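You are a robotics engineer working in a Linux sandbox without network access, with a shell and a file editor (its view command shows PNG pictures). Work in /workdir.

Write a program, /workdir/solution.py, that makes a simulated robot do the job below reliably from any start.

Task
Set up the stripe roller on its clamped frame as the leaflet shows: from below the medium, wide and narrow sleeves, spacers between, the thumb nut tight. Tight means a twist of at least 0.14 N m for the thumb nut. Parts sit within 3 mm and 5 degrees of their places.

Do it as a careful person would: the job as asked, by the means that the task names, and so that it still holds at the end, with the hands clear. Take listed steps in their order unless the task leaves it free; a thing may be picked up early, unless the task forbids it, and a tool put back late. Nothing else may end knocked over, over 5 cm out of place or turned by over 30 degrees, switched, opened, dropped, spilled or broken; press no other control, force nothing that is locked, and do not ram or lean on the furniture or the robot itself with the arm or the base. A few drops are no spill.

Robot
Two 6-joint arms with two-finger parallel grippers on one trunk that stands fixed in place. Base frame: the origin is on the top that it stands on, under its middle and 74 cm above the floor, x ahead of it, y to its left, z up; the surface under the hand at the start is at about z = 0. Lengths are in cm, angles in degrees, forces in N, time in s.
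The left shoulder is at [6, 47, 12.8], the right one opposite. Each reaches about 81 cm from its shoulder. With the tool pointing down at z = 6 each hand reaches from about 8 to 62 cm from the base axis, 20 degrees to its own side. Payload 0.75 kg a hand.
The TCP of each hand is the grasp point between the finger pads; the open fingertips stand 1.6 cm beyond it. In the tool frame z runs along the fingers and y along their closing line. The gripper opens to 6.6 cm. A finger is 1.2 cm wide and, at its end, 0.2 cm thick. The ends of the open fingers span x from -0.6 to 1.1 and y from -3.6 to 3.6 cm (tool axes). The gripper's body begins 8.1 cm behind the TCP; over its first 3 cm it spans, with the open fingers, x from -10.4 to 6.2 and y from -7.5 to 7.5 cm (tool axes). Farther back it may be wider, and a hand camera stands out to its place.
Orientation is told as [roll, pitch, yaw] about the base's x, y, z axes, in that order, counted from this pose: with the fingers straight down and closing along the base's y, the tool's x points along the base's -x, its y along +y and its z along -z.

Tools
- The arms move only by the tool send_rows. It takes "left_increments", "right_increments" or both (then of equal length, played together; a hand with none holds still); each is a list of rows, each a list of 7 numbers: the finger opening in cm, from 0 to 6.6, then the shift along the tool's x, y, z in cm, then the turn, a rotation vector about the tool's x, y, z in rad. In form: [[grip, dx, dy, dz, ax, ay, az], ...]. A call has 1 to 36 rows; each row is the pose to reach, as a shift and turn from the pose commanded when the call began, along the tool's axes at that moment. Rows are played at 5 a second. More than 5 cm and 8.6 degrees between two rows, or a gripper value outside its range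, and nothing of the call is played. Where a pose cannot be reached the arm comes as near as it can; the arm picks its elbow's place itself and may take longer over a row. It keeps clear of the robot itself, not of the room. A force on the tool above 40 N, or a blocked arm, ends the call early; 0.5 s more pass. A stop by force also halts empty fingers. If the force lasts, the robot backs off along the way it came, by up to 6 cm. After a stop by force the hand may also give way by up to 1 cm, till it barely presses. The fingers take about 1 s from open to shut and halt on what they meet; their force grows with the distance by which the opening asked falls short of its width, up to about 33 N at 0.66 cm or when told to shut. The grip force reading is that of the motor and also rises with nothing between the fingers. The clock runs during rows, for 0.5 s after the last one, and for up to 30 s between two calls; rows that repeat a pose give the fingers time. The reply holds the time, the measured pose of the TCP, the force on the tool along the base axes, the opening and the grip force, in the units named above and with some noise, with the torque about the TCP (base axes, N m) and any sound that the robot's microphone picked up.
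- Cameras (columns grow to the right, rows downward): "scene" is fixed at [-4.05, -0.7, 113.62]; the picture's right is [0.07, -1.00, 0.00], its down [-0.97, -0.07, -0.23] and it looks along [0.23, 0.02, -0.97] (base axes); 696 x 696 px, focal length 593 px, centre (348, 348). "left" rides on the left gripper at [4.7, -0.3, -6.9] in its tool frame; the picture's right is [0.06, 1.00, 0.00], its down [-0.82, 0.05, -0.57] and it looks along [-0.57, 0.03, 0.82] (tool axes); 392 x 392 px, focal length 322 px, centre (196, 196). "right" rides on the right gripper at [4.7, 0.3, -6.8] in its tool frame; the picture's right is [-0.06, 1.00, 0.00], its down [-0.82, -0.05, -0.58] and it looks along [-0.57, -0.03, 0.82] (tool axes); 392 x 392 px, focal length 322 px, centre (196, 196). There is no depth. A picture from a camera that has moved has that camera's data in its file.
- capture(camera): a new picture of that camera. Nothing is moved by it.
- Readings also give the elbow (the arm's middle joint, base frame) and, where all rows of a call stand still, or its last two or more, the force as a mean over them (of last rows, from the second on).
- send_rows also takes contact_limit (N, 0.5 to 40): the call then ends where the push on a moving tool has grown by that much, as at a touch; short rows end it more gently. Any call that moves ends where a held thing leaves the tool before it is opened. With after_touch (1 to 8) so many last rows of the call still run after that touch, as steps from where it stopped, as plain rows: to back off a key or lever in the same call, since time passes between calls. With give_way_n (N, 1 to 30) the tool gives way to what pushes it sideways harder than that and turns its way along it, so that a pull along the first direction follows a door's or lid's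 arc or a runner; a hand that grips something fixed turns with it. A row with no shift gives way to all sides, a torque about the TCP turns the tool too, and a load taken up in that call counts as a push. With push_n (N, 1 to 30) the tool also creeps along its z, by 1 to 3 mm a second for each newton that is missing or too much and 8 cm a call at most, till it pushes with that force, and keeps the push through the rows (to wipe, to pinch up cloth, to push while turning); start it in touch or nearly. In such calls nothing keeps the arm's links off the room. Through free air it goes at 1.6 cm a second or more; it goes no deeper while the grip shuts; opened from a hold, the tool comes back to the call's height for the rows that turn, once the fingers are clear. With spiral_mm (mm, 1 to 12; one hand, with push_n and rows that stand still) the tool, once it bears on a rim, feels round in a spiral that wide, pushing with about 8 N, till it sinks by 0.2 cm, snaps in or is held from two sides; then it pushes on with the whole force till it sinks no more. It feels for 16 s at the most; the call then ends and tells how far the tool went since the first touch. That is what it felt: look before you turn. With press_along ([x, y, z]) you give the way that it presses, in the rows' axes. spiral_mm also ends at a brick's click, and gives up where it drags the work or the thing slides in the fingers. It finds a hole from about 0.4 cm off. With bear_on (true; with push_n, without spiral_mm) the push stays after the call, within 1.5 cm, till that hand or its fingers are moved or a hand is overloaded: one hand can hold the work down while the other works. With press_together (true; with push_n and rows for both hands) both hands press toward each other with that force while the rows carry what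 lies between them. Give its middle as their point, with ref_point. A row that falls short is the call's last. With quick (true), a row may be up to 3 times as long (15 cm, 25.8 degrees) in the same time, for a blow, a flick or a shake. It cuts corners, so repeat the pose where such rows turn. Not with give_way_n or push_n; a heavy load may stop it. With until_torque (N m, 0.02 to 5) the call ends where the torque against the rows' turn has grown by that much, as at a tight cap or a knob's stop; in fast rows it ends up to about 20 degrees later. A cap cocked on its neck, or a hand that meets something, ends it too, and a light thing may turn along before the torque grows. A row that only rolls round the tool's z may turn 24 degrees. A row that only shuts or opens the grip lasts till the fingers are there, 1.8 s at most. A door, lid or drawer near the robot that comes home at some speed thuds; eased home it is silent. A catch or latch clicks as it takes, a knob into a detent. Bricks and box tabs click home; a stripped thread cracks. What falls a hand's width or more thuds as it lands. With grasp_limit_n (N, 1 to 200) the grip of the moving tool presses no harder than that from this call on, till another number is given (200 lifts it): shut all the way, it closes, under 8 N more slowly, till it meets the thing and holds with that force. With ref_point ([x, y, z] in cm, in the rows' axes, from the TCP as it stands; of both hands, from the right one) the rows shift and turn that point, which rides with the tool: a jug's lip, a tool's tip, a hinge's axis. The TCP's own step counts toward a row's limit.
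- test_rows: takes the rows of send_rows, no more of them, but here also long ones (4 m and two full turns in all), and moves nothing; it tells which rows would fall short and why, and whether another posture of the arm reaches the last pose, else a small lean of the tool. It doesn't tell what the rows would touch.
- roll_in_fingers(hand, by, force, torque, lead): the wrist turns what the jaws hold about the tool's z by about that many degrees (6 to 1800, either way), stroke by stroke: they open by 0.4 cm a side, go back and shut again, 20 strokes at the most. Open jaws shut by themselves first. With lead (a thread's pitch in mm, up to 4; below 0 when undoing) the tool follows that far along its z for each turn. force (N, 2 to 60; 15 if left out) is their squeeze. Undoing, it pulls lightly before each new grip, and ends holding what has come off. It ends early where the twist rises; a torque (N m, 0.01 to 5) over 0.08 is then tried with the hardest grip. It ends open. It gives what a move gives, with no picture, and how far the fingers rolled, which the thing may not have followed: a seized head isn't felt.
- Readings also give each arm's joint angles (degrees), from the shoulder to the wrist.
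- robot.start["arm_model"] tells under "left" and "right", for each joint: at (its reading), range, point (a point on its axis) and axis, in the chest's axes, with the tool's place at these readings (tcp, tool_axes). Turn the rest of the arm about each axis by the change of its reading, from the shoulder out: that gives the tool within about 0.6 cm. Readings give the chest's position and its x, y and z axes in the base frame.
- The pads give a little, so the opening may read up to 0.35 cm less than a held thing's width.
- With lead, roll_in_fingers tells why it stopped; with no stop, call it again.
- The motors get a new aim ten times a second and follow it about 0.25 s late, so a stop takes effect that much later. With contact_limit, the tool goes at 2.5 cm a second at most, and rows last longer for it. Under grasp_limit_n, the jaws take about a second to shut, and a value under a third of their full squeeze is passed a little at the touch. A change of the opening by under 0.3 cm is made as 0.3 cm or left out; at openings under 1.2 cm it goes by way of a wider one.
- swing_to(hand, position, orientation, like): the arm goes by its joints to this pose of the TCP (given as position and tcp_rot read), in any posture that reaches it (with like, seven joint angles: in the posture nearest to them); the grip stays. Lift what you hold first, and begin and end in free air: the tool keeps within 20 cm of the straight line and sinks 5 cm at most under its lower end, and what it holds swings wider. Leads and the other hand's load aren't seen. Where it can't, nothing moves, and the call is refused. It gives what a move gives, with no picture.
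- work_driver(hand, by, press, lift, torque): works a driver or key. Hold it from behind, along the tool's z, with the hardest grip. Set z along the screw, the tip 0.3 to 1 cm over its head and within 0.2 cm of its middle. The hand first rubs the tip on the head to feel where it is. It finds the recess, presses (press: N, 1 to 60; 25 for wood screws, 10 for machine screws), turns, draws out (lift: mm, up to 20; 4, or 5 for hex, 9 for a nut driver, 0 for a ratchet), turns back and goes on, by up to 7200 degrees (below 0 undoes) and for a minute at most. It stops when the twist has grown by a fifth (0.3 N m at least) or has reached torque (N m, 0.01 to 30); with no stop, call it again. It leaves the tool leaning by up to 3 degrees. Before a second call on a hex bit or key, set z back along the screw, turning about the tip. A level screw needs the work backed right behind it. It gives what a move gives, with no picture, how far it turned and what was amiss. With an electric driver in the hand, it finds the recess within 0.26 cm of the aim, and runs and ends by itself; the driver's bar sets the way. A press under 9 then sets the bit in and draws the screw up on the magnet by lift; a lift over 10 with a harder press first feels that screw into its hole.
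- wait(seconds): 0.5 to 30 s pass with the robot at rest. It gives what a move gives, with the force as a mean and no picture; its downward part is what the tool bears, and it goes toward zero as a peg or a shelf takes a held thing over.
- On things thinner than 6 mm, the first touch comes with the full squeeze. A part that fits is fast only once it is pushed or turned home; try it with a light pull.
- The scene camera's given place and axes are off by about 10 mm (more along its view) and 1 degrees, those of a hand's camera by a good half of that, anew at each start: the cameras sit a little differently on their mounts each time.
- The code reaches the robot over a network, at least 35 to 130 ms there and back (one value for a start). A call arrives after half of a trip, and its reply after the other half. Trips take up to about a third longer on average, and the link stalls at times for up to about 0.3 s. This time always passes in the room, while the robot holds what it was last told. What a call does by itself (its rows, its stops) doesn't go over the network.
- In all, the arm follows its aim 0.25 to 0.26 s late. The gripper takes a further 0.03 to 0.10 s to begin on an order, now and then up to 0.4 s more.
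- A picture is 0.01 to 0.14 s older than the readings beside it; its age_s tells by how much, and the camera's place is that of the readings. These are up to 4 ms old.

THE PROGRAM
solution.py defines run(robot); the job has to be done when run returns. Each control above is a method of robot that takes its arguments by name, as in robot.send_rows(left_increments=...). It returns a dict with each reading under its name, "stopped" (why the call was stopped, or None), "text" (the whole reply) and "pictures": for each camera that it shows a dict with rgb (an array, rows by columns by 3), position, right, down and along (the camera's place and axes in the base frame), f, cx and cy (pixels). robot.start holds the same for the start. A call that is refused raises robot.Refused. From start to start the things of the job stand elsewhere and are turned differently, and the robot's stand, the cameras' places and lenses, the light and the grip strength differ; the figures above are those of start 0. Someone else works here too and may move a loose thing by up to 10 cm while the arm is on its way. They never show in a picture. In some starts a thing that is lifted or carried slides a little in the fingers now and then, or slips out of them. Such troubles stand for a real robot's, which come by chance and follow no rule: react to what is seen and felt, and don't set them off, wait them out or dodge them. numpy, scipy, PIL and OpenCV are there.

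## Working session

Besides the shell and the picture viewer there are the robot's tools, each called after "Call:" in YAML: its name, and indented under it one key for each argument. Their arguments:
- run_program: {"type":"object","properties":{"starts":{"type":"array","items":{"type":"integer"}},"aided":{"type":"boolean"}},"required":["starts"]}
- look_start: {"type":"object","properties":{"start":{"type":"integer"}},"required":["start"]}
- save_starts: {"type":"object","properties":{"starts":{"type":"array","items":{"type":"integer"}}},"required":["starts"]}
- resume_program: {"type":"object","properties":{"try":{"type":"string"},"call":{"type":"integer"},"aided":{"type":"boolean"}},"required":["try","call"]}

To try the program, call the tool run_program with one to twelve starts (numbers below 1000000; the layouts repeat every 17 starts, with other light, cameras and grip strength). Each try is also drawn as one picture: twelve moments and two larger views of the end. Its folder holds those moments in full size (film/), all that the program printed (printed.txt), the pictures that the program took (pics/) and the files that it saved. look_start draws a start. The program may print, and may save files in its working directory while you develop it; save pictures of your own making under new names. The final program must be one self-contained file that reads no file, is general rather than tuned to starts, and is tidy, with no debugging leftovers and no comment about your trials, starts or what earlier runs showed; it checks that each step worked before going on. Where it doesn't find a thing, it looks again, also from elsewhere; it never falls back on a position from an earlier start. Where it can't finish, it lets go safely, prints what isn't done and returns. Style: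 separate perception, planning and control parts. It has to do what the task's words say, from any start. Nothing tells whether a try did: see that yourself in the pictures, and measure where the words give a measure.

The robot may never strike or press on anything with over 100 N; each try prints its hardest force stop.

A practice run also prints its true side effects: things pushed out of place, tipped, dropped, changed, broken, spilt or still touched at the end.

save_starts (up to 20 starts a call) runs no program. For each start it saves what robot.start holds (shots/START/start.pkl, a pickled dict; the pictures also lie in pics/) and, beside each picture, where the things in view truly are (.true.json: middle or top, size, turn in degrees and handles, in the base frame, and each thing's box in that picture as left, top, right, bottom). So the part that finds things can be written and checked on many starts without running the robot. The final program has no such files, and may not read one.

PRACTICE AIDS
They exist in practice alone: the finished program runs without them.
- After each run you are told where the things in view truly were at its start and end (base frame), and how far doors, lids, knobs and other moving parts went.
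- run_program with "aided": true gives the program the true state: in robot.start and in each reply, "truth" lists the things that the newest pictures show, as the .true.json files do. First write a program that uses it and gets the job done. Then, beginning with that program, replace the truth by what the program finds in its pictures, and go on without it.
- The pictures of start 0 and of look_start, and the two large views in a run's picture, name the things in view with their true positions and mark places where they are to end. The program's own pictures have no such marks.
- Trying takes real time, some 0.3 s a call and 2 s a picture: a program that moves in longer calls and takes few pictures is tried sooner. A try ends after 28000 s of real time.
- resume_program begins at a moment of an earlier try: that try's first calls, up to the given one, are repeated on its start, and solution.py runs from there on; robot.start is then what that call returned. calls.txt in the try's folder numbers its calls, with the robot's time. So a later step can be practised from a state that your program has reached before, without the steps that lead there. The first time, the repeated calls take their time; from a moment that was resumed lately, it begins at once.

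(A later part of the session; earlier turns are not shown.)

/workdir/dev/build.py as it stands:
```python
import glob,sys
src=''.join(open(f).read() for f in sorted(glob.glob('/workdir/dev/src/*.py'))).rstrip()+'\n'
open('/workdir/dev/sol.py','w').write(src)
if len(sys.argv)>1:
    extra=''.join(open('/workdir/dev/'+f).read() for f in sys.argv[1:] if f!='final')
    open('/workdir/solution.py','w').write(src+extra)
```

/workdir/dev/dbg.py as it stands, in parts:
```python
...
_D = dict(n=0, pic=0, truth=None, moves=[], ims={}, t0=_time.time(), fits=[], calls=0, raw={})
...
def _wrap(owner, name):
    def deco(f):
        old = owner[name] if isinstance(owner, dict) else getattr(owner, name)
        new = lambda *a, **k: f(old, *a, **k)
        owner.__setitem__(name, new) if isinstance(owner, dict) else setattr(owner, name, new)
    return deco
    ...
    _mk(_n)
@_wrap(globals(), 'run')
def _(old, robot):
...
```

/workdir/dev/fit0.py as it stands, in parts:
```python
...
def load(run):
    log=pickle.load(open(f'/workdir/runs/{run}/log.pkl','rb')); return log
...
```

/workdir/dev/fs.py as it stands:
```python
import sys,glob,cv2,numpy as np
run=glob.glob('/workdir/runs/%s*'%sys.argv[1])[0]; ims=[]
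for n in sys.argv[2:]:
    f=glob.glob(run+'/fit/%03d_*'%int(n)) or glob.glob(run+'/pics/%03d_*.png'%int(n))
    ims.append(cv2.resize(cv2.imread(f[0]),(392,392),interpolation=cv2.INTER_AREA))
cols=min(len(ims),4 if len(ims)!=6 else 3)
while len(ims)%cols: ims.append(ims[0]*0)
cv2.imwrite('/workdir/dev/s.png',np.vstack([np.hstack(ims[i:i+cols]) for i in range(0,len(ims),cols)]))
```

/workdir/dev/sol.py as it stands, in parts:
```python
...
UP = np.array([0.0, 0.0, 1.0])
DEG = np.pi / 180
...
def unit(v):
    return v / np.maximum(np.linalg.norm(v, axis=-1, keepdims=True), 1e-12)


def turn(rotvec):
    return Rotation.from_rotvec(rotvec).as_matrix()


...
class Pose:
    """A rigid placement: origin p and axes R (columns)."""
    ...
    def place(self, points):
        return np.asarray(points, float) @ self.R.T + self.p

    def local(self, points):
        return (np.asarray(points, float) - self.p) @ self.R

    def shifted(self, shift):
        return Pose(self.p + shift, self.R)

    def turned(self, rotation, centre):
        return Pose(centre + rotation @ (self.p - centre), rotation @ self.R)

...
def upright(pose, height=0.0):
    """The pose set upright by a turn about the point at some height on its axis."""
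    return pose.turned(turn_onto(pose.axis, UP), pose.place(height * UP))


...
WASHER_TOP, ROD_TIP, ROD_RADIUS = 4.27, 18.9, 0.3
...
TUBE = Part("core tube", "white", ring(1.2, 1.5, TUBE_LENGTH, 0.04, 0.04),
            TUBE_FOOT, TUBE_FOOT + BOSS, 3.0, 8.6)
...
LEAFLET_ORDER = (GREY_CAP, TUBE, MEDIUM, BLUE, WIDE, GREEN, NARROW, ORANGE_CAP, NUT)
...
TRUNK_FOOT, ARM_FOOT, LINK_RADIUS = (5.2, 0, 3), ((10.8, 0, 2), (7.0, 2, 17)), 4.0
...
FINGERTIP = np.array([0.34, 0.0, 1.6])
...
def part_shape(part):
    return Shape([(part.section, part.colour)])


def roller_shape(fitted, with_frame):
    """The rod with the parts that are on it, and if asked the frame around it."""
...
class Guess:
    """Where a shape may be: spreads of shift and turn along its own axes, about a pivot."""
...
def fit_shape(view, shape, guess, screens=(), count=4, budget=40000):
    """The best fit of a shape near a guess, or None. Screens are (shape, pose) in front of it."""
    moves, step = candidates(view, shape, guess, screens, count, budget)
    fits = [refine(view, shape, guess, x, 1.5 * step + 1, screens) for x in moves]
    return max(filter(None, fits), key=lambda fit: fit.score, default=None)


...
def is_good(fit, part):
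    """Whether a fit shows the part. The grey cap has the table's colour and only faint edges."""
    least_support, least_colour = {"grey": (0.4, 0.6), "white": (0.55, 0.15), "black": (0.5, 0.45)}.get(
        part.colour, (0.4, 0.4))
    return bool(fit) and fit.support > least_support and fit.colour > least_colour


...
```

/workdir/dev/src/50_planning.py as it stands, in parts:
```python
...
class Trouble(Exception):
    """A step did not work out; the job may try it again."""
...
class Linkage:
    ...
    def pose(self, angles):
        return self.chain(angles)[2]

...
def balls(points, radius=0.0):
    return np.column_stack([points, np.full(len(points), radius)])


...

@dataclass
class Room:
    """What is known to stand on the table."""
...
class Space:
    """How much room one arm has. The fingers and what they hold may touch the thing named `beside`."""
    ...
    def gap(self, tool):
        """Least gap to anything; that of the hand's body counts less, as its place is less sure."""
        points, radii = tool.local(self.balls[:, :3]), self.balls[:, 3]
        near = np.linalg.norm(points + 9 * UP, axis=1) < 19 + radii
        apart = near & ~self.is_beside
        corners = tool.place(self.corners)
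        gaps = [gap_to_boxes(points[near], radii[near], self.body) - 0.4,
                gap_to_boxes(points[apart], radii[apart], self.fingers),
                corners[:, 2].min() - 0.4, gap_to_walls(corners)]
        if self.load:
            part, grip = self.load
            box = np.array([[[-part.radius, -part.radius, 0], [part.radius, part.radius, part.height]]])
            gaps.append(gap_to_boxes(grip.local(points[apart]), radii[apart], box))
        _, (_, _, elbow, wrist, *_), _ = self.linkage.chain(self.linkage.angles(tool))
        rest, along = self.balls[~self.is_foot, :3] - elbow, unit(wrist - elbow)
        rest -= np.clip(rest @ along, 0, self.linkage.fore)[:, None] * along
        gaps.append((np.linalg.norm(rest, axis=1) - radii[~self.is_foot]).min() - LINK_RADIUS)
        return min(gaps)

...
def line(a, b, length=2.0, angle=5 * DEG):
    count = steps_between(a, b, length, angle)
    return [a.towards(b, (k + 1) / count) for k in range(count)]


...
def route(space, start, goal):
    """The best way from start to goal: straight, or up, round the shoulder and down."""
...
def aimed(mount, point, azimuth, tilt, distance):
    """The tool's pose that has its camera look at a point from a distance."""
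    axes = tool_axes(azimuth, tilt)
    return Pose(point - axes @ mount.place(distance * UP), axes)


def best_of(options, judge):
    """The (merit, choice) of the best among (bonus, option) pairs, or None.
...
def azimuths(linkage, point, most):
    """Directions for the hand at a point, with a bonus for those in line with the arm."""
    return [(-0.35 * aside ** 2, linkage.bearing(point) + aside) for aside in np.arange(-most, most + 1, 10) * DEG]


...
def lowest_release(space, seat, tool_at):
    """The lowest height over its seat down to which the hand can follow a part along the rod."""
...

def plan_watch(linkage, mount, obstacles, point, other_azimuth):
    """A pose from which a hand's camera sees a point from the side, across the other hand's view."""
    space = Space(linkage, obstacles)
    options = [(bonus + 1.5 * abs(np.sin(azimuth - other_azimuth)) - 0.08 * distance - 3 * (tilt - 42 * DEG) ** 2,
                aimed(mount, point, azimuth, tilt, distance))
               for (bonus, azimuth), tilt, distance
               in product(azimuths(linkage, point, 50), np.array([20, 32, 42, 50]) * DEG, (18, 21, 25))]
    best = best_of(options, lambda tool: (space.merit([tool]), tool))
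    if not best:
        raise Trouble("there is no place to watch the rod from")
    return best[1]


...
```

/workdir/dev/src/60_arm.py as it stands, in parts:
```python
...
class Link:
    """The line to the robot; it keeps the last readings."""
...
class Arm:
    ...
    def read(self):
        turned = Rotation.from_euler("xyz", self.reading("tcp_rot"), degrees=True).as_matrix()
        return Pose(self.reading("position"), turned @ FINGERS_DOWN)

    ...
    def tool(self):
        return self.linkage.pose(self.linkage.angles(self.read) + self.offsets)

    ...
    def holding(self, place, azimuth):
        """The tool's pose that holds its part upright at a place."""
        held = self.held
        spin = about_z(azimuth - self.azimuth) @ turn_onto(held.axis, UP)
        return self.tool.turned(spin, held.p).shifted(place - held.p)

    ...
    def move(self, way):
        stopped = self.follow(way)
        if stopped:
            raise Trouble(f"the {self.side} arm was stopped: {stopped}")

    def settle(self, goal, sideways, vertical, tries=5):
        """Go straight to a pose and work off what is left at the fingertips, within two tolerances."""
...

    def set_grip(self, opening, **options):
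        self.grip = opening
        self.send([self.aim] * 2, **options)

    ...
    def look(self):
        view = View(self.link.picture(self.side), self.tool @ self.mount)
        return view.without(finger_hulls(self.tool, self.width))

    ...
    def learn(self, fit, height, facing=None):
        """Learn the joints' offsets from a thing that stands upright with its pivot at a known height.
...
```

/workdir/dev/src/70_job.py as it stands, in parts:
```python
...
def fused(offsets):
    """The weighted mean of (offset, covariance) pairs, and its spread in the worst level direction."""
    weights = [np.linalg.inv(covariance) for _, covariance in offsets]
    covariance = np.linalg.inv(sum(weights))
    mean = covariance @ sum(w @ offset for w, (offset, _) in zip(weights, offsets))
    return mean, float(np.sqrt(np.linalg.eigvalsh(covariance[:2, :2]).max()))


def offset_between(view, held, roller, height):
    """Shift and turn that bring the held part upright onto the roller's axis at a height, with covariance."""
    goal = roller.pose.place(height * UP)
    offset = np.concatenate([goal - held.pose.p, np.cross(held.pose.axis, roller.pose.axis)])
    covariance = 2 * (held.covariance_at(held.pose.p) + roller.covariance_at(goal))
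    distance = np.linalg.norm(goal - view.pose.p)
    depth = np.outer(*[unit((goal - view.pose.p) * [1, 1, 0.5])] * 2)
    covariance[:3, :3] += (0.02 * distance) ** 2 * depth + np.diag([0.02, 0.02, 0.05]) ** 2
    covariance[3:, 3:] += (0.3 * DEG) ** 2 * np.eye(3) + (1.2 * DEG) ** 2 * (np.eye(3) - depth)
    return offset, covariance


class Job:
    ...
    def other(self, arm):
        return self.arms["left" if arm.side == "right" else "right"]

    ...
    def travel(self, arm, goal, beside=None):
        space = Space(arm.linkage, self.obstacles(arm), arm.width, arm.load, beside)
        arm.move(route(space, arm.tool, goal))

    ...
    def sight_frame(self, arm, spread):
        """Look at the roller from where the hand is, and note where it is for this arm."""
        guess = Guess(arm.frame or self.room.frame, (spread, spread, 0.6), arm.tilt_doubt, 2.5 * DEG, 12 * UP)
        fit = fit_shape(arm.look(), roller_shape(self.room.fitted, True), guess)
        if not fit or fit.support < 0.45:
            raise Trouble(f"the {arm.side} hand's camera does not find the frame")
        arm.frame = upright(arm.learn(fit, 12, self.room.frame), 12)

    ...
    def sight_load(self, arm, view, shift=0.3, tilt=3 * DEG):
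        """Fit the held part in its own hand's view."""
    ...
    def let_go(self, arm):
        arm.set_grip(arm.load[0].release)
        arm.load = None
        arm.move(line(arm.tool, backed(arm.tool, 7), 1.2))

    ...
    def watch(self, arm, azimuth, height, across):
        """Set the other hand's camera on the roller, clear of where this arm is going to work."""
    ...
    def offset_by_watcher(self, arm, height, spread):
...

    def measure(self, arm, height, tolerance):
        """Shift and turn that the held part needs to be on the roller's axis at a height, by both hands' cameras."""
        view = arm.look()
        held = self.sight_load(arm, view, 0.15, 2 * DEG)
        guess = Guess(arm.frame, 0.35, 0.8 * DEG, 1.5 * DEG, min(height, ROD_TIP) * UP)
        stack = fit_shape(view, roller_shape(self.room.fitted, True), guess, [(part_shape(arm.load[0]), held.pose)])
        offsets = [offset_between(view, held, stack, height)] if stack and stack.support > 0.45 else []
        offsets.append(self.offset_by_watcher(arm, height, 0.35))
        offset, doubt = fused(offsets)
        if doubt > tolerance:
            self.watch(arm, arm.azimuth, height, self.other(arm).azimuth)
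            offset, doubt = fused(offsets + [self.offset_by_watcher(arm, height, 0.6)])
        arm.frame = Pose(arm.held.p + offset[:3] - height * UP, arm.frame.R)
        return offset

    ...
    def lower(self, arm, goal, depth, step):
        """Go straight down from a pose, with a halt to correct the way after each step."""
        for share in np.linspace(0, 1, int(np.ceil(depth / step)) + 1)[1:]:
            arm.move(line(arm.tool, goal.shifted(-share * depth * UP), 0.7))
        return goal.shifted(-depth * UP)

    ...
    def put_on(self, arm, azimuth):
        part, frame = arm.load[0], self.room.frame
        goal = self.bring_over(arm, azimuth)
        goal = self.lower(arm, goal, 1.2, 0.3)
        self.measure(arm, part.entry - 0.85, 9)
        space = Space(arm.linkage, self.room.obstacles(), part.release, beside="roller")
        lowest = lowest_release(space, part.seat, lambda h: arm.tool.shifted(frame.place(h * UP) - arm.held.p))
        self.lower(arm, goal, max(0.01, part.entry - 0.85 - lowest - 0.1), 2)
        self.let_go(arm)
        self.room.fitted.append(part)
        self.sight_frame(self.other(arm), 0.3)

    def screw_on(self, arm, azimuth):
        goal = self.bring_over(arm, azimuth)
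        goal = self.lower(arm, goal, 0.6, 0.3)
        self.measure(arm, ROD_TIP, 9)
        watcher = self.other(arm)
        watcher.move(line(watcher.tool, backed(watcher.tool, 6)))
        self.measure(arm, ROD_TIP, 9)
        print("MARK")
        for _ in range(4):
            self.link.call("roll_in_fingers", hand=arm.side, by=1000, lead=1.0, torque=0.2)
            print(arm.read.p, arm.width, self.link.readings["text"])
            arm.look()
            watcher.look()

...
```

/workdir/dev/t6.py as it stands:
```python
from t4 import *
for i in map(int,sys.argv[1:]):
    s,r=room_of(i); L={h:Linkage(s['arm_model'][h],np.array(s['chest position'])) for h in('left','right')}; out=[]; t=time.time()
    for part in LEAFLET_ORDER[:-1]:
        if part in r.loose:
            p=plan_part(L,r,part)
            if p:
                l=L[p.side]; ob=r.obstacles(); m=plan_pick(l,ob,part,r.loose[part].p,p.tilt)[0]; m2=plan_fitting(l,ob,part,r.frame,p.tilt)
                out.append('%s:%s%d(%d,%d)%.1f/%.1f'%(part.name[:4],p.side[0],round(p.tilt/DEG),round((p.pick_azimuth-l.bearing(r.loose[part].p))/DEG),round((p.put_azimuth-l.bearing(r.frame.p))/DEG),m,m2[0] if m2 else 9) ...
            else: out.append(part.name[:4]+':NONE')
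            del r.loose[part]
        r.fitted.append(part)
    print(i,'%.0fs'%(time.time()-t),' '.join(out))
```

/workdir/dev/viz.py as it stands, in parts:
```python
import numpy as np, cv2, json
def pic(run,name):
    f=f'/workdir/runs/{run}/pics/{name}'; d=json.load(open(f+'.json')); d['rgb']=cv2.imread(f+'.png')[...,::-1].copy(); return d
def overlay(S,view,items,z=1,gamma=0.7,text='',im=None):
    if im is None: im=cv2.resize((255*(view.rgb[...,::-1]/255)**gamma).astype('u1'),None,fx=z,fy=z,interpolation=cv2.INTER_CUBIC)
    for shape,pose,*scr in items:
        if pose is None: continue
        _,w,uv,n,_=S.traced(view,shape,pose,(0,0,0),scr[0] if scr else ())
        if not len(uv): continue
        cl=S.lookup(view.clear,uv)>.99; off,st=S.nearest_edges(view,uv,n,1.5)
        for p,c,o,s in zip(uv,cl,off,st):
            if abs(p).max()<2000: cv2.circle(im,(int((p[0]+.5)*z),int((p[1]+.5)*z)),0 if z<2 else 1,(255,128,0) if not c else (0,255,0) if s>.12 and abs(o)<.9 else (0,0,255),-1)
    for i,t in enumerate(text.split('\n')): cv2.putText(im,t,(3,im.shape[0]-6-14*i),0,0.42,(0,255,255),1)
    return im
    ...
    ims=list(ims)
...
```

View /workdir/dev/s.png

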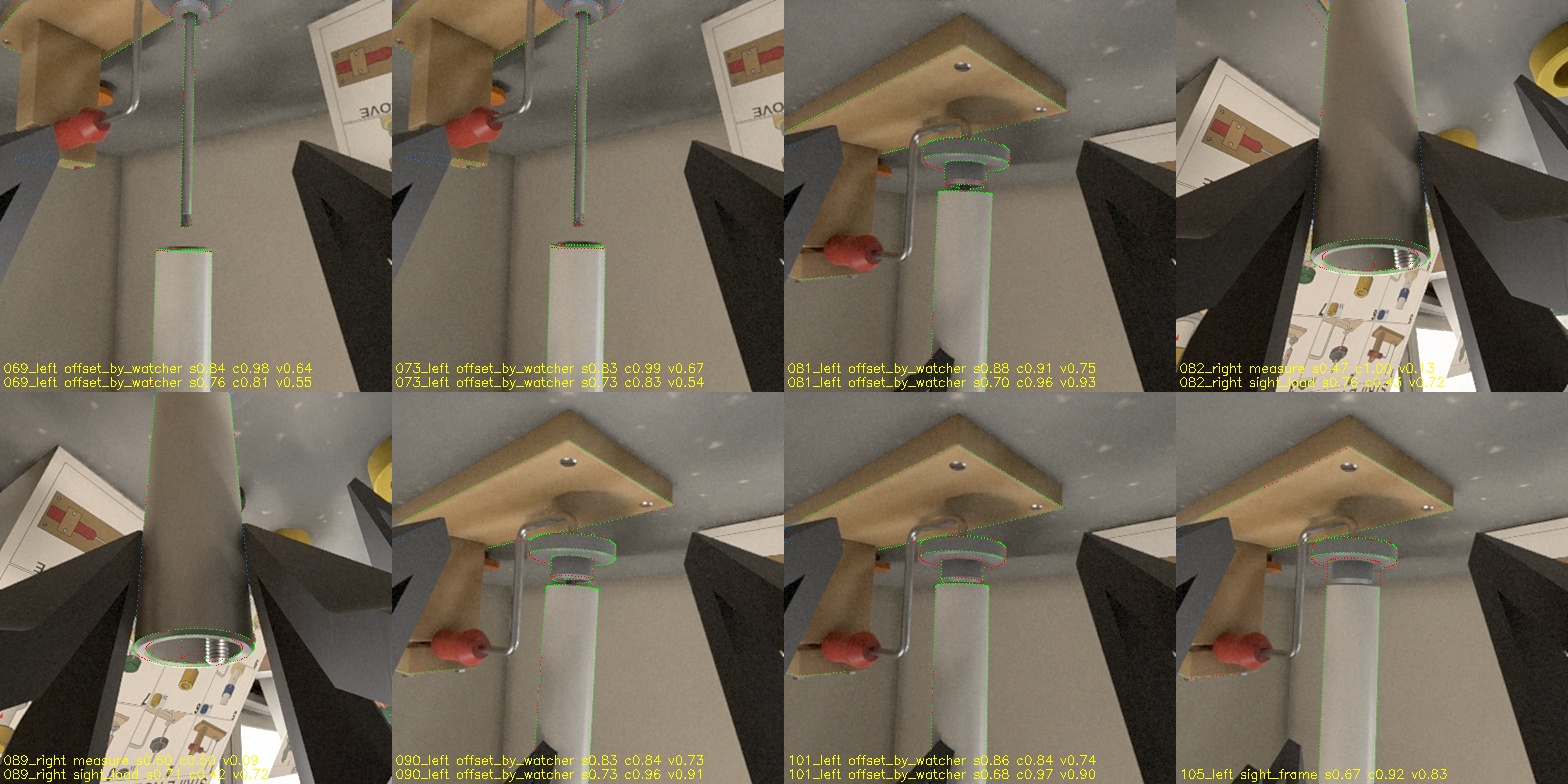

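```bash
cd /workdir/dev; python3 - <<'E'
import re
p='src/70_job.py'; s=open(p).read()
s=s.replace("(0.02 * distance) ** 2 * depth","(0.035 * distance) ** 2 * depth")
old=s[s.index("    def measure(self"):s.index("    def screw_on(self")]
new='''    def offset_by_holder(self, arm, height):
        """The same by the holding hand's camera, in a list that is empty if it does not see enough."""
        part, view = arm.load[0], arm.look()
        held = self.sight_load(arm, view)
        if part is TUBE:
            return []
        guess = Guess(arm.frame, 0.4, 0.8 * DEG, 1.5 * DEG, min(height, ROD_TIP) * UP)
        stack = fit_shape(view, roller_shape(self.room.fitted, True), guess, [(part_shape(part), held.pose)])
        return [offset_between(view, held, stack, height)] if stack and stack.support > 0.5 else []

    def measure(self, arm, height, tolerance=np.inf):
        """Shift and turn that the held part needs to be on the roller's axis at a height, by both hands' cameras."""
        offsets = self.offset_by_holder(arm, height) + [self.offset_by_watcher(arm, height, 0.4)]
        offset, doubt = fused(offsets)
        if doubt > tolerance:
            self.watch(arm, arm.azimuth, height, self.other(arm).azimuth)
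            offset, doubt = fused(offsets + [self.offset_by_watcher(arm, height, 0.7)])
        arm.frame = Pose(arm.held.p + offset[:3] - height * UP, arm.frame.R)
        return offset

    def line_up(self, arm, height, tolerance):
        """Bring the held part onto the roller's axis at a height; gives the tool's pose for that."""
        for _ in range(5):
            offset = self.measure(arm, height, 1.6 * tolerance)
            goal = arm.tool.turned(turn(offset[3:]), arm.held.p).shifted(offset[:3])
            near = np.linalg.norm(offset[:3] * [1, 1, 0.3]) < 4 * tolerance and np.linalg.norm(offset[3:]) < 2 * DEG
            arm.settle(goal, tolerance, min(0.4, 2.5 * tolerance))
            if near:
                return goal
        raise Trouble(f"the {arm.load[0].name} could not be lined up")

    def bring_over(self, arm, azimuth):
        """Carry the held part to a little over what it has to fit."""
        part = arm.load[0]
        self.watch(arm, azimuth, ROD_TIP - 0.7, azimuth)
        self.sight_frame(self.other(arm), 0.7)
        goal = arm.holding(arm.frame.place((ROD_TIP + 1.4) * UP), azimuth)
        self.travel(arm, goal.shifted(1.5 * UP))
        arm.settle(goal, 0.3, 0.4)
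        goal = self.line_up(arm, ROD_TIP + 1, 0.2)
        if part.entry < ROD_TIP and not arm.lower(goal, ROD_TIP + 0.3 - part.entry, 3):
            raise Trouble(f"the {part.name} did not pass over the rod")
        if part is TUBE:
            self.watch(arm, azimuth, part.entry, azimuth)
            self.offset_by_watcher(arm, part.entry, 0.7)

    def enter(self, arm):
        """Get the held part started on what it has to fit; gives the tool's pose and the part's height then."""
        part = arm.load[0]
        for _ in range(5):
            goal = self.line_up(arm, part.entry + 0.35, 0.08)
            if arm.lower(goal, 1.1, 0.28):
                miss = self.measure(arm, part.entry - 0.75)
                if miss[2] > -0.35 and np.hypot(*miss[:2]) < 0.8:
                    return goal.shifted((miss[2] - 1.1) * UP), part.entry - 0.75
            arm.settle(goal.shifted(0.2 * UP), 0.3, 0.25)
        raise Trouble(f"the {part.name} does not go on")

    def put_on(self, arm, azimuth):
        part, frame = arm.load[0], self.room.frame
        self.bring_over(arm, azimuth)
        goal, height = self.enter(arm)
        space = Space(arm.linkage, self.room.obstacles(), part.release, beside="roller")
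        lowest = lowest_release(space, part.seat, lambda h: arm.tool.shifted(frame.place(h * UP) - arm.held.p))
        arm.lower(goal, max(0.01, height - lowest - 0.1), 1.5)
        self.let_go(arm)
        self.check_seat(arm, part)
        self.room.fitted.append(part)

    def height_on_roller(self, arm, part):
        """How high a part sits over its seat, by a hand's camera; None if it is not seen near there."""
        view, shape, roller = arm.look(), part_shape(part), roller_shape(self.room.fitted, True)
        guess = Guess(arm.frame, 0.5, arm.tilt_doubt, 1.5 * DEG, part.seat * UP)
        stack = fit_shape(view, roller, guess, [(shape, arm.frame.shifted(part.seat * UP))])
        if not stack or stack.support < 0.45:
            raise Trouble("the roller is not to be seen")
        guess = Guess(stack.pose @ Pose(part.seat * UP), (0.08, 0.08, 0.7), 1 * DEG)
        fit = fit_shape(view, shape, guess, [(roller, stack.pose)])
        arm.frame = upright(arm.learn(stack, part.seat, self.room.frame), part.seat)
        return stack.pose.local(fit.pose.p)[2] - part.seat if is_good(fit, part) else None

    def check_seat(self, arm, part):
        room = replace(self.room, fitted=self.room.fitted + [part])
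        point = self.room.frame.place(max(part.seat, 9) * UP)
        obstacles = dict(self.obstacles(arm), **room.obstacles())
        goal = plan_watch(arm.linkage, arm.mount, obstacles, point)
        arm.move(route(Space(arm.linkage, obstacles, arm.width), arm.tool, goal))
        height = self.height_on_roller(arm, part)
        print("SEAT", part.name, height)
        if height is None or abs(height) > 0.3:
            raise Trouble(f"the {part.name} is not on its seat")

'''
s=s.replace(old,new)
s=s.replace('''        goal = self.bring_over(arm, azimuth)
        goal = self.lower(arm, goal, 0.6, 0.3)
        self.measure(arm, ROD_TIP, 9)''','''        self.bring_over(arm, azimuth)
        goal = self.line_up(arm, ROD_TIP + 0.35, 0.08)
        arm.lower(goal, 0.6, 0.3)
        self.measure(arm, ROD_TIP, 9)''')
open(p,'w').write(s)

p='src/60_arm.py'; s=open(p).read()
s=s.replace('''    def set_grip(self''','''    def lower(self, top, depth, step):
        """Go straight down from a pose, step by step, and tell whether nothing was in the way."""
        for share in np.linspace(0, 1, int(np.ceil(depth / step)) + 1)[1:]:
            goal = top.shifted(-share * depth * UP)
            self.move(line(self.tool, goal, 0.7))
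            if self.tool.place(FINGERTIP)[2] - goal.place(FINGERTIP)[2] > 0.4 + 0.1 * step:
                return False
        return True

    def set_grip(self''')
open(p,'w').write(s)

p='src/50_planning.py'; s=open(p).read()
old=s[s.index("def plan_watch"):s.index("@dataclass\nclass Plan")]
new='''def plan_watch(linkage, mount, obstacles, point, other_azimuth=None):
    """A pose from which a hand's camera sees a point from the side, if asked across another view."""
    space = Space(linkage, obstacles)
    screens = np.vstack([thing for name, thing in obstacles.items() if name != "roller"])
    screens = screens[np.linalg.norm((screens[:, :3] - point)[:, :2], axis=1) > 4]

    def judge(tool):
        merit = space.merit([tool])
        sight = gap_to_segment(screens, point, tool.place(mount.p))
        return None if merit is None else (merit - 0.3 * np.clip(3 - sight, 0, 3) ** 2, tool)

    options = [(bonus - 0.08 * distance - 3 * (tilt - 42 * DEG) ** 2
                + (0 if other_azimuth is None else 1.5 * abs(np.sin(azimuth - other_azimuth))),
                aimed(mount, point, azimuth, tilt, distance))
               for (bonus, azimuth), tilt, distance
               in product(azimuths(linkage, point, 50), np.array([20, 32, 42, 50]) * DEG, (18, 21, 25))]
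    best = best_of(options, judge)
    if not best:
        raise Trouble("there is no place to watch the rod from")
    return best[1]


'''
s=s.replace(old,new)
s=s.replace('''        rest, along = self.balls[~self.is_foot, :3] - elbow, unit(wrist - elbow)
        rest -= np.clip(rest @ along, 0, self.linkage.fore)[:, None] * along
        gaps.append((np.linalg.norm(rest, axis=1) - radii[~self.is_foot]).min() - LINK_RADIUS)
        return min(gaps)''','''        return min(*gaps, gap_to_segment(self.balls[~self.is_foot], elbow, wrist) - LINK_RADIUS)''')
s=s.replace('''@dataclass
class Room:''','''def gap_to_segment(things, start, end):
    rest, along = things[:, :3] - start, unit(end - start)
    rest -= np.clip(rest @ along, 0, np.linalg.norm(end - start))[:, None] * along
    return (np.linalg.norm(rest, axis=1) - things[:, 3]).min()


@dataclass
class Room:''')
open(p,'w').write(s)

p='dbg.py'; s=open(p).read()
s=s.replace('''@_wrap(globals(), 'run')''','''class _P(_pickle.Pickler):
    def persistent_id(self, o):
        if isinstance(o, Part): return ('part', o.name)
        if isinstance(o, Link): return ('link', 0)
        if isinstance(o, type) and o.__name__ in globals() and globals()[o.__name__] is o and o.__module__ == Job.__module__: return ('cls', o.__name__)
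def _U(f, link):
    class U(_pickle.Unpickler):
        def persistent_load(self, k): return link if k[0] == 'link' else globals()[k[1]] if k[0] == 'cls' else [p for p in LEAFLET_ORDER if p.name == k[1]][0]
    return U(f).load()
def _save(job):
    _os.makedirs('state', exist_ok=True)
    _P(open('state/%03d.pkl' % _D['calls'], 'wb')).dump(job.__dict__)
for _n in [n for n in ('survey', 'put_on', 'screw_on') if hasattr(Job, n)]:
    @_wrap(Job, _n)
    def _(old, self, *a, **k):
        _save(self); return old(self, *a, **k)
@_wrap(globals(), 'run')
def _(old, robot):
    if robot.start['time_s'] < 0.5: return old(robot)
    g = {}; exec(open('/workdir/dev/resume.py').read(), globals(), g)
    job = object.__new__(Job); job.__dict__.update(_U(open(g['STATE'], 'rb'), Link(robot))); _D['calls'] = int(g['STATE'][-7:-4])
    g['go'](job)
@_wrap(globals(), 'run')''')
open(p,'w').write(s)
E
python3 build.py dbg.py && python3 t6.py 0 | tail -12
```

```text
0 10s grey:r28(60,10)-0.5/-0.5 core:r28(50,0)-0.3/-0.0 medi:l35(40,0)-0.2/-0.1 blue:r28(-50,0)-0.5/-0.0 wide:l28(-30,0)-0.1/-0.0 gree:r20(40,0)-0.2/-0.0 narr:l28(-30,0)-0.2/-0.0 oran:r28(30,0)-0.3/-0.0
```

Call:
run_program:
  starts: [0]
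  aided: true

```text
start 0: the program ran to its end; ended at 84 s after 54 calls; force stops 0; side effects: none; picture: runs/010_start0/film.png
truly, at the start (base frame, cm): grey end cap middle [40.5, -6.0, 1.1], turned -124.0 degrees; orange end cap middle [39.2, -27.5, 1.1], turned -131.0 degrees; core tube middle [14.9, -20.5, 6.0], turned -80.0 degrees; medium roller sleeve middle [21.6, 13.5, 1.3], turned -122.0 degrees; blue spacer middle [22.4, -22.5, 1.2], turned 130.0 degrees; wide roller sleeve middle [33.5, 20.6, 2.1], turned 56.0 degrees; green spacer middle [19.4, -30.0, 0.7], turned -73.0 degrees; narrow roller sleeve middle [30.0, 32.1, 0.7], turned -69.0 degrees; thumb nut middle [35.5, 10.9, 0.8], turned 143.0 degrees; leaflet middle [51.8, 21.4, 13.3], turned -85.0 degrees; red tester pot middle [22.5, 70.0, 1.5], turned -85.0 degrees; right window middle [76.2, 55.3, 53.7], turned to 0.0 degrees (shut 0.0, open 40.0)
truly, at the end (base frame, cm): grey end cap middle [30.5, -2.0, 5.3], turned -163.0 degrees; orange end cap middle [39.2, -27.5, 1.1], turned -131.0 degrees; core tube middle [14.9, -20.5, 6.0], turned -80.0 degrees; medium roller sleeve middle [21.6, 13.5, 1.3], turned -122.0 degrees; blue spacer middle [22.4, -22.5, 1.2], turned 130.0 degrees; wide roller sleeve middle [33.5, 20.6, 2.1], turned 56.0 degrees; green spacer middle [19.4, -30.0, 0.7], turned -73.0 degrees; narrow roller sleeve middle [30.0, 32.1, 0.7], turned -69.0 degrees; thumb nut middle [35.5, 10.9, 0.8], turned 143.0 degrees; leaflet middle [51.8, 21.4, 13.3], turned -85.0 degrees
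truly, parts that move: right window turns from 0 (shut) to 40 (open) degrees: 0 at the start, 0 to 0 on the way, 0 at the end
30.5, -2.0, 18.7], 0)] grip [ 0.5  -0.    1.76] [-29.25   1.65 -49.24]
     mv[45] r n2 lower err [ 0.01 -0.03 -0.04] [ 0.3  0.  -0. ] lead [-0.05 -0.3  -0.47] F [0.3 1.  1.5] w 2.24
     mv[46] r n2 lower err [ 0.01 -0.02  0.23] [ 0.3 -0.1  0. ] lead [-0.49 -0.05 -0.7 ] F [1.9 3.4 2. ] w 2.24
     mv[47] r n3 lower err [ 0.01 -0.04 -0.07] [-0.3  0.2  0. ] lead [-0.51 -0.04 -0.62] F [1.3 2.6 0.9] w 2.24
     mv[48] r n2 lower err [ 0.03 -0.05 -0.1 ] [-0.4  0.   0. ] lead [-0.55 -0.02 -0.67] F [1.4 2.5 2.2] w 2.24
     mv[49] r n2 lower err [ 0.01 -0.03 -0.11] [-0.  -0.1 -0.1] lead [-0.55 -0.01 -0.72] F [2.8 2.5 1.6] w 2.24
     mv[50] r n2 lower err [ 0.02 -0.03 -0.16] [-0.2 -0.   0. ] lead [-0.58 -0.   -0.55] F [2.3 0.3 2. ] w 2.20
     mv[51] r n2 lower err [ 0.   -0.06 -0.13] [-0.2 -0.   0. ] lead [-0.59 -0.   -0.59] F [1.7 1.1 1.5] w 2.20
     mv[52] r n2 lower err [ 0.   -0.05 -0.07] [-0.1  0.5 -0.5] lead [-0.61  0.02 -0.57] F [1.8 0.7 1.6] w 2.20
   grip[53] right 3.54 -> 3.52 0.0
     mv[54] r n6 let_go err [-0.    0.05  0.01] [ 0.1 -0.4  0.3] lead [0.29 0.12 1.31] F [ 0.2  0.5 -0.6] w 3.52
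CRASH Traceback (most recent call last):
  File "solution.py", line 1792, in _
    try: old(robot)
         ~~~^^^^^^^
  File "solution.py", line 1708, in <lambda>
    new = lambda *a, **k: f(old, *a, **k)
                          ~^^^^^^^^^^^^^^
  File "solution.py", line 1786, in _
    if robot.start['time_s'] < 0.5: return old(robot)
                                           ~~~^^^^^^^
  File "solution.py", line 1692, in run
    Job(robot).run()
    ~~~~~~~~~~~~~~^^
  File "solution.py", line 1686, in run
    (self.screw_on if part is NUT else self.put_on)(arm, plan.put_azimuth)
    ~~~~~~~~~~~~~~~~~~~~~~~~~~~~~~~~~~~~~~~~~~~~~~~^^^^^^^^^^^^^^^^^^^^^^^
  File "solution.py", line 1708, in <lambda>
    new = lambda *a, **k: f(old, *a, **k)
                          ~^^^^^^^^^^^^^^
  File "solution.py", line 1783, in _
    _save(self); return old(self, *a, **k)
                        ~~~^^^^^^^^^^^^^^^
  File "solution.py", line 1708, in <lambda>
    new = lambda *a, **k: f(old, *a, **k)
                          ~^^^^^^^^^^^^^^
  File "solution.py", line 1764, in _
    r = old(self, *a, **k)
  File "solution.py", line 1620, in put_on
    self.check_seat(arm, part)
    ~~~~~~~~~~~~~~~^^^^^^^^^^^
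  File "solution.py", line 1638, in check_seat
    obstacles = dict(self.obstacles(arm), **room.obstacles())
TypeError: keywords must be strings

END calls 54 real 68
```

```bash
cd /workdir/dev; sed -i 's/dict(self.obstacles(arm), \*\*room.obstacles())/self.obstacles(arm) | room.obstacles()/' src/70_job.py; python3 build.py dbg.py; grep -E "sight_load|OFFSET|measured" ../runs/010_start0/printed.txt | cut -c1-200; python3 fs.py 010 023 028 029 043 2>/dev/null || ls ../runs/010_start0/fit
```

```text
     fit 023_right sight_load s0.53 c0.90 v0.74 d [ 0.14  0.03 -0.16] tilt [-1.29  2.35] 0.2s
     fit 028_right sight_load s0.55 c0.82 v0.75 d [-0.01  0.02 -0.02] tilt [0.47 0.54] 0.2s
   OFFSET [-0.35 -0.24 -0.78 -2.32  1.16] 0.05 <- [-0.3  -0.06 -0.53  0.59 -0.36] [-0.17 -0.49 -0.78 -2.62  1.14]
   measured at 19.9 truth [([30.8, -1.8, 21.4], 3)] grip [0.51 0.   1.74] [-29.79  -0.55 -48.94]
     fit 031_right sight_load s0.54 c0.87 v0.75 d [ 0.   -0.01  0.01] tilt [1.86 2.65] 0.2s
   OFFSET [-0.14 -0.07 -0.33 -0.67 -0.38] 0.05 <- [ 0.08  0.53 -0.15  2.75 -2.05] [ 0.03 -0.3  -0.34 -1.07 -0.43]
   measured at 19.9 truth [([30.6, -1.9, 20.8], 1)] grip [0.51 0.   1.72] [-29.92  -0.76 -48.86]
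     fit 034_right sight_load s0.54 c0.83 v0.75 d [-0. -0.  0.] tilt [1.46 3.43] 0.2s
   OFFSET [ 0.05 -0.12 -0.38  0.23  0.39] 0.04 <- [ 0.25  0.39 -0.64  3.61 -1.18] [ 0.2  -0.32 -0.38 -0.34  0.16]
   measured at 19.25 truth [([30.5, -1.9, 20.3], 1)] grip [0.51 0.   1.71] [-30.01  -0.49 -48.81]
     fit 043_right sight_load s0.55 c0.85 v0.75 d [ 0.01  0.03 -0.03] tilt [-0.54  3.02] 0.2s
   OFFSET [-0.04  0.    0.3   1.36  1.28] 0.05 <- [0.09 0.31 0.31 3.34 0.99] [-0.23  0.24  0.28 -0.2   0.1 ]
   measured at 18.15 truth [([30.5, -2.0, 18.7], 0)] grip [ 0.5  -0.    1.76] [-29.25   1.65 -49.24]
```

Call:
run_program:
  starts: [0]
  aided: true

```text
start 0: the program ran to its end; ended at 518 s after 356 calls; force stops 0; side effects: sr cap top is still touched; picture: runs/011_start0/film.png
truly, at the start (base frame, cm): grey end cap middle [40.5, -6.0, 1.1], turned -124.0 degrees; orange end cap middle [39.2, -27.5, 1.1], turned -131.0 degrees; core tube middle [14.9, -20.5, 6.0], turned -80.0 degrees; medium roller sleeve middle [21.6, 13.5, 1.3], turned -122.0 degrees; blue spacer middle [22.4, -22.5, 1.2], turned 130.0 degrees; wide roller sleeve middle [33.5, 20.6, 2.1], turned 56.0 degrees; green spacer middle [19.4, -30.0, 0.7], turned -73.0 degrees; narrow roller sleeve middle [30.0, 32.1, 0.7], turned -69.0 degrees; thumb nut middle [35.5, 10.9, 0.8], turned 143.0 degrees; leaflet middle [51.8, 21.4, 13.3], turned -85.0 degrees; red tester pot middle [22.5, 70.0, 1.5], turned -85.0 degrees; right window middle [76.2, 55.3, 53.7], turned to 0.0 degrees (shut 0.0, open 40.0)
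truly, at the end (base frame, cm): orange end cap middle [30.2, -2.8, 20.8], turned -130.0 degrees; core tube middle [30.4, -2.1, 11.1], turned -139.0 degrees; medium roller sleeve middle [30.5, -2.0, 6.3], turned -156.0 degrees; blue spacer middle [30.4, -2.1, 8.8], turned -175.0 degrees; wide roller sleeve middle [30.4, -2.2, 12.1], turned 66.0 degrees; green spacer middle [30.3, -2.2, 14.9], turned -104.0 degrees; narrow roller sleeve middle [30.3, -2.3, 16.3], turned -131.0 degrees; thumb nut middle [35.5, 10.9, 0.8], turned 143.0 degrees; leaflet middle [51.8, 21.4, 13.3], turned -85.0 degrees
truly, parts that move: right window turns from 0 (shut) to 40 (open) degrees: 0 at the start, 0 to 0 on the way, 0 at the end
[338] r n13 travel err [-0.19  0.05 -0.18] [-0.2  0.7 -0.1] lead [-0.15  0.02 -0.3 ] F [ 0.3 -0.8  1.3] w 6.60
     fit 339_right sight_part s0.95 c0.93 v1.00 d [-0.8  -0.73  0.39] tilt [0.88 0.35] 0.2s
     learn right [ 0.15  0.43  0.54 -1.37  2.19 -1.89] left tilt [0.73 0.37] pos [ 37.92 -28.31   0.36]
     mv[340] r n6 settle err [ 0.07 -0.07  0.02] [ 0.  -0.4  0.4] lead [-0.27  0.08 -0.32] F [-0.1 -1.4  0.6] w 6.60
     fit 341_right sight_part s0.93 c0.93 v1.00 d [ 0.08  0.18 -0.08] tilt [0.81 0.4 ] 0.1s
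     learn right [ 0.14  0.38  0.54 -1.29  1.97 -2.08] left tilt [0.6  0.42] pos [ 38.09 -28.13   0.28]
     mv[342] r n4 settle err [0.12 0.18 0.27] [ 0.2 -0.1  0.1] lead [0.33 0.19 0.02] F [-1.3 -1.4  1.3] w 6.60
     mv[343] r n1 settle err [0.27 0.11 0.09] [ 0.1 -0.2 -0.1] lead [-0.2  -0.46 -0.44] F [ 0.5 -0.2  1.1] w 6.60
     mv[344] r n1 settle err [ 0.12 -0.13 -0.06] [-0.4 -0.2 -0.3] lead [-0.17 -0.29  0.26] F [ 2.6  0.2 -1.1] w 6.60
     mv[345] r n1 settle err [-0.1   0.01  0.07] [ 0.2 -0.2 -0. ] lead [-0.06 -0.28  0.19] F [ 2.5  0.6 -0.5] w 6.60
     fit 346_right sight_part s0.91 c0.68 v1.00 d [ 0.02  0.17 -0.11] tilt [0.36 0.43] 0.1s
     learn right [ 0.14  0.33  0.5  -1.19  1.88 -2.13] left tilt [0.3 0.4] pos [ 38.17 -27.95   0.17]
     mv[347] r n1 settle err [-0.22  0.07 -0.04] [0.1 0.  0.3] lead [0.33 0.16 0.05] F [-1.7 -0.7 -0.1] w 6.60
     mv[348] r n1 settle err [0.05 0.05 0.05] [ 0.1 -0.   0.2] lead [ 0.45 -0.19  0.  ] F [-2.8 -0.2  0.6] w 6.60
   grip[349] right 0.0 -> 4.88 33.0
     mv[350] r n4 pick err [ 0.03 -0.18  0.07] [-0.3 -0.4 -0.4] lead [0.56 0.04 0.85] F [ 0.3  0.2 -1.8] w 4.88
     fit 351_right sight_load s0.88 c0.49 v0.79 d [0.04 0.05 0.04] tilt [0.04 0.61] 0.2s
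== put_on call 351 sim 506 real 378
     mv[352] l n21 travel err [-0.15  0.58 -0.86] [ 1.4 -0.4  0.1] lead [-0.04 -0.59  0.65] F [-1.7  1.5  0. ] w 6.60
     fit 353_left sight_frame s0.62 c0.90 v0.81 d [ 0.39 -0.02  0.12] tilt [0.4  0.55] 0.4s
     learn left [-0.02  0.16  0.07 -2.84  0.85 -5.32] left tilt [0.15 0.41] pos [29.44 -2.42 -0.02]
     mv[354] r n24 travel err [-0.04  0.08 -0.63] [-1.3 -0.4  0.6] lead [-0.08  0.27  0.42] F [-1.4 -3.5 -1.5] w 4.88
     mv[355] r n1 settle err [ 0.13 -0.24 -0.19] [-0.6  0.1 -0.3] lead [ 0.   -0.31  0.86] F [2.  2.8 2.2] w 4.88
     fit 356_right sight_load s0.87 c0.30 v0.80 d [ 0.01  0.   -0.01] tilt [-0.13  0.56] 0.2s
Not done: the orange end cap does not sit in the fingers as it should
END calls 356 real 388
```

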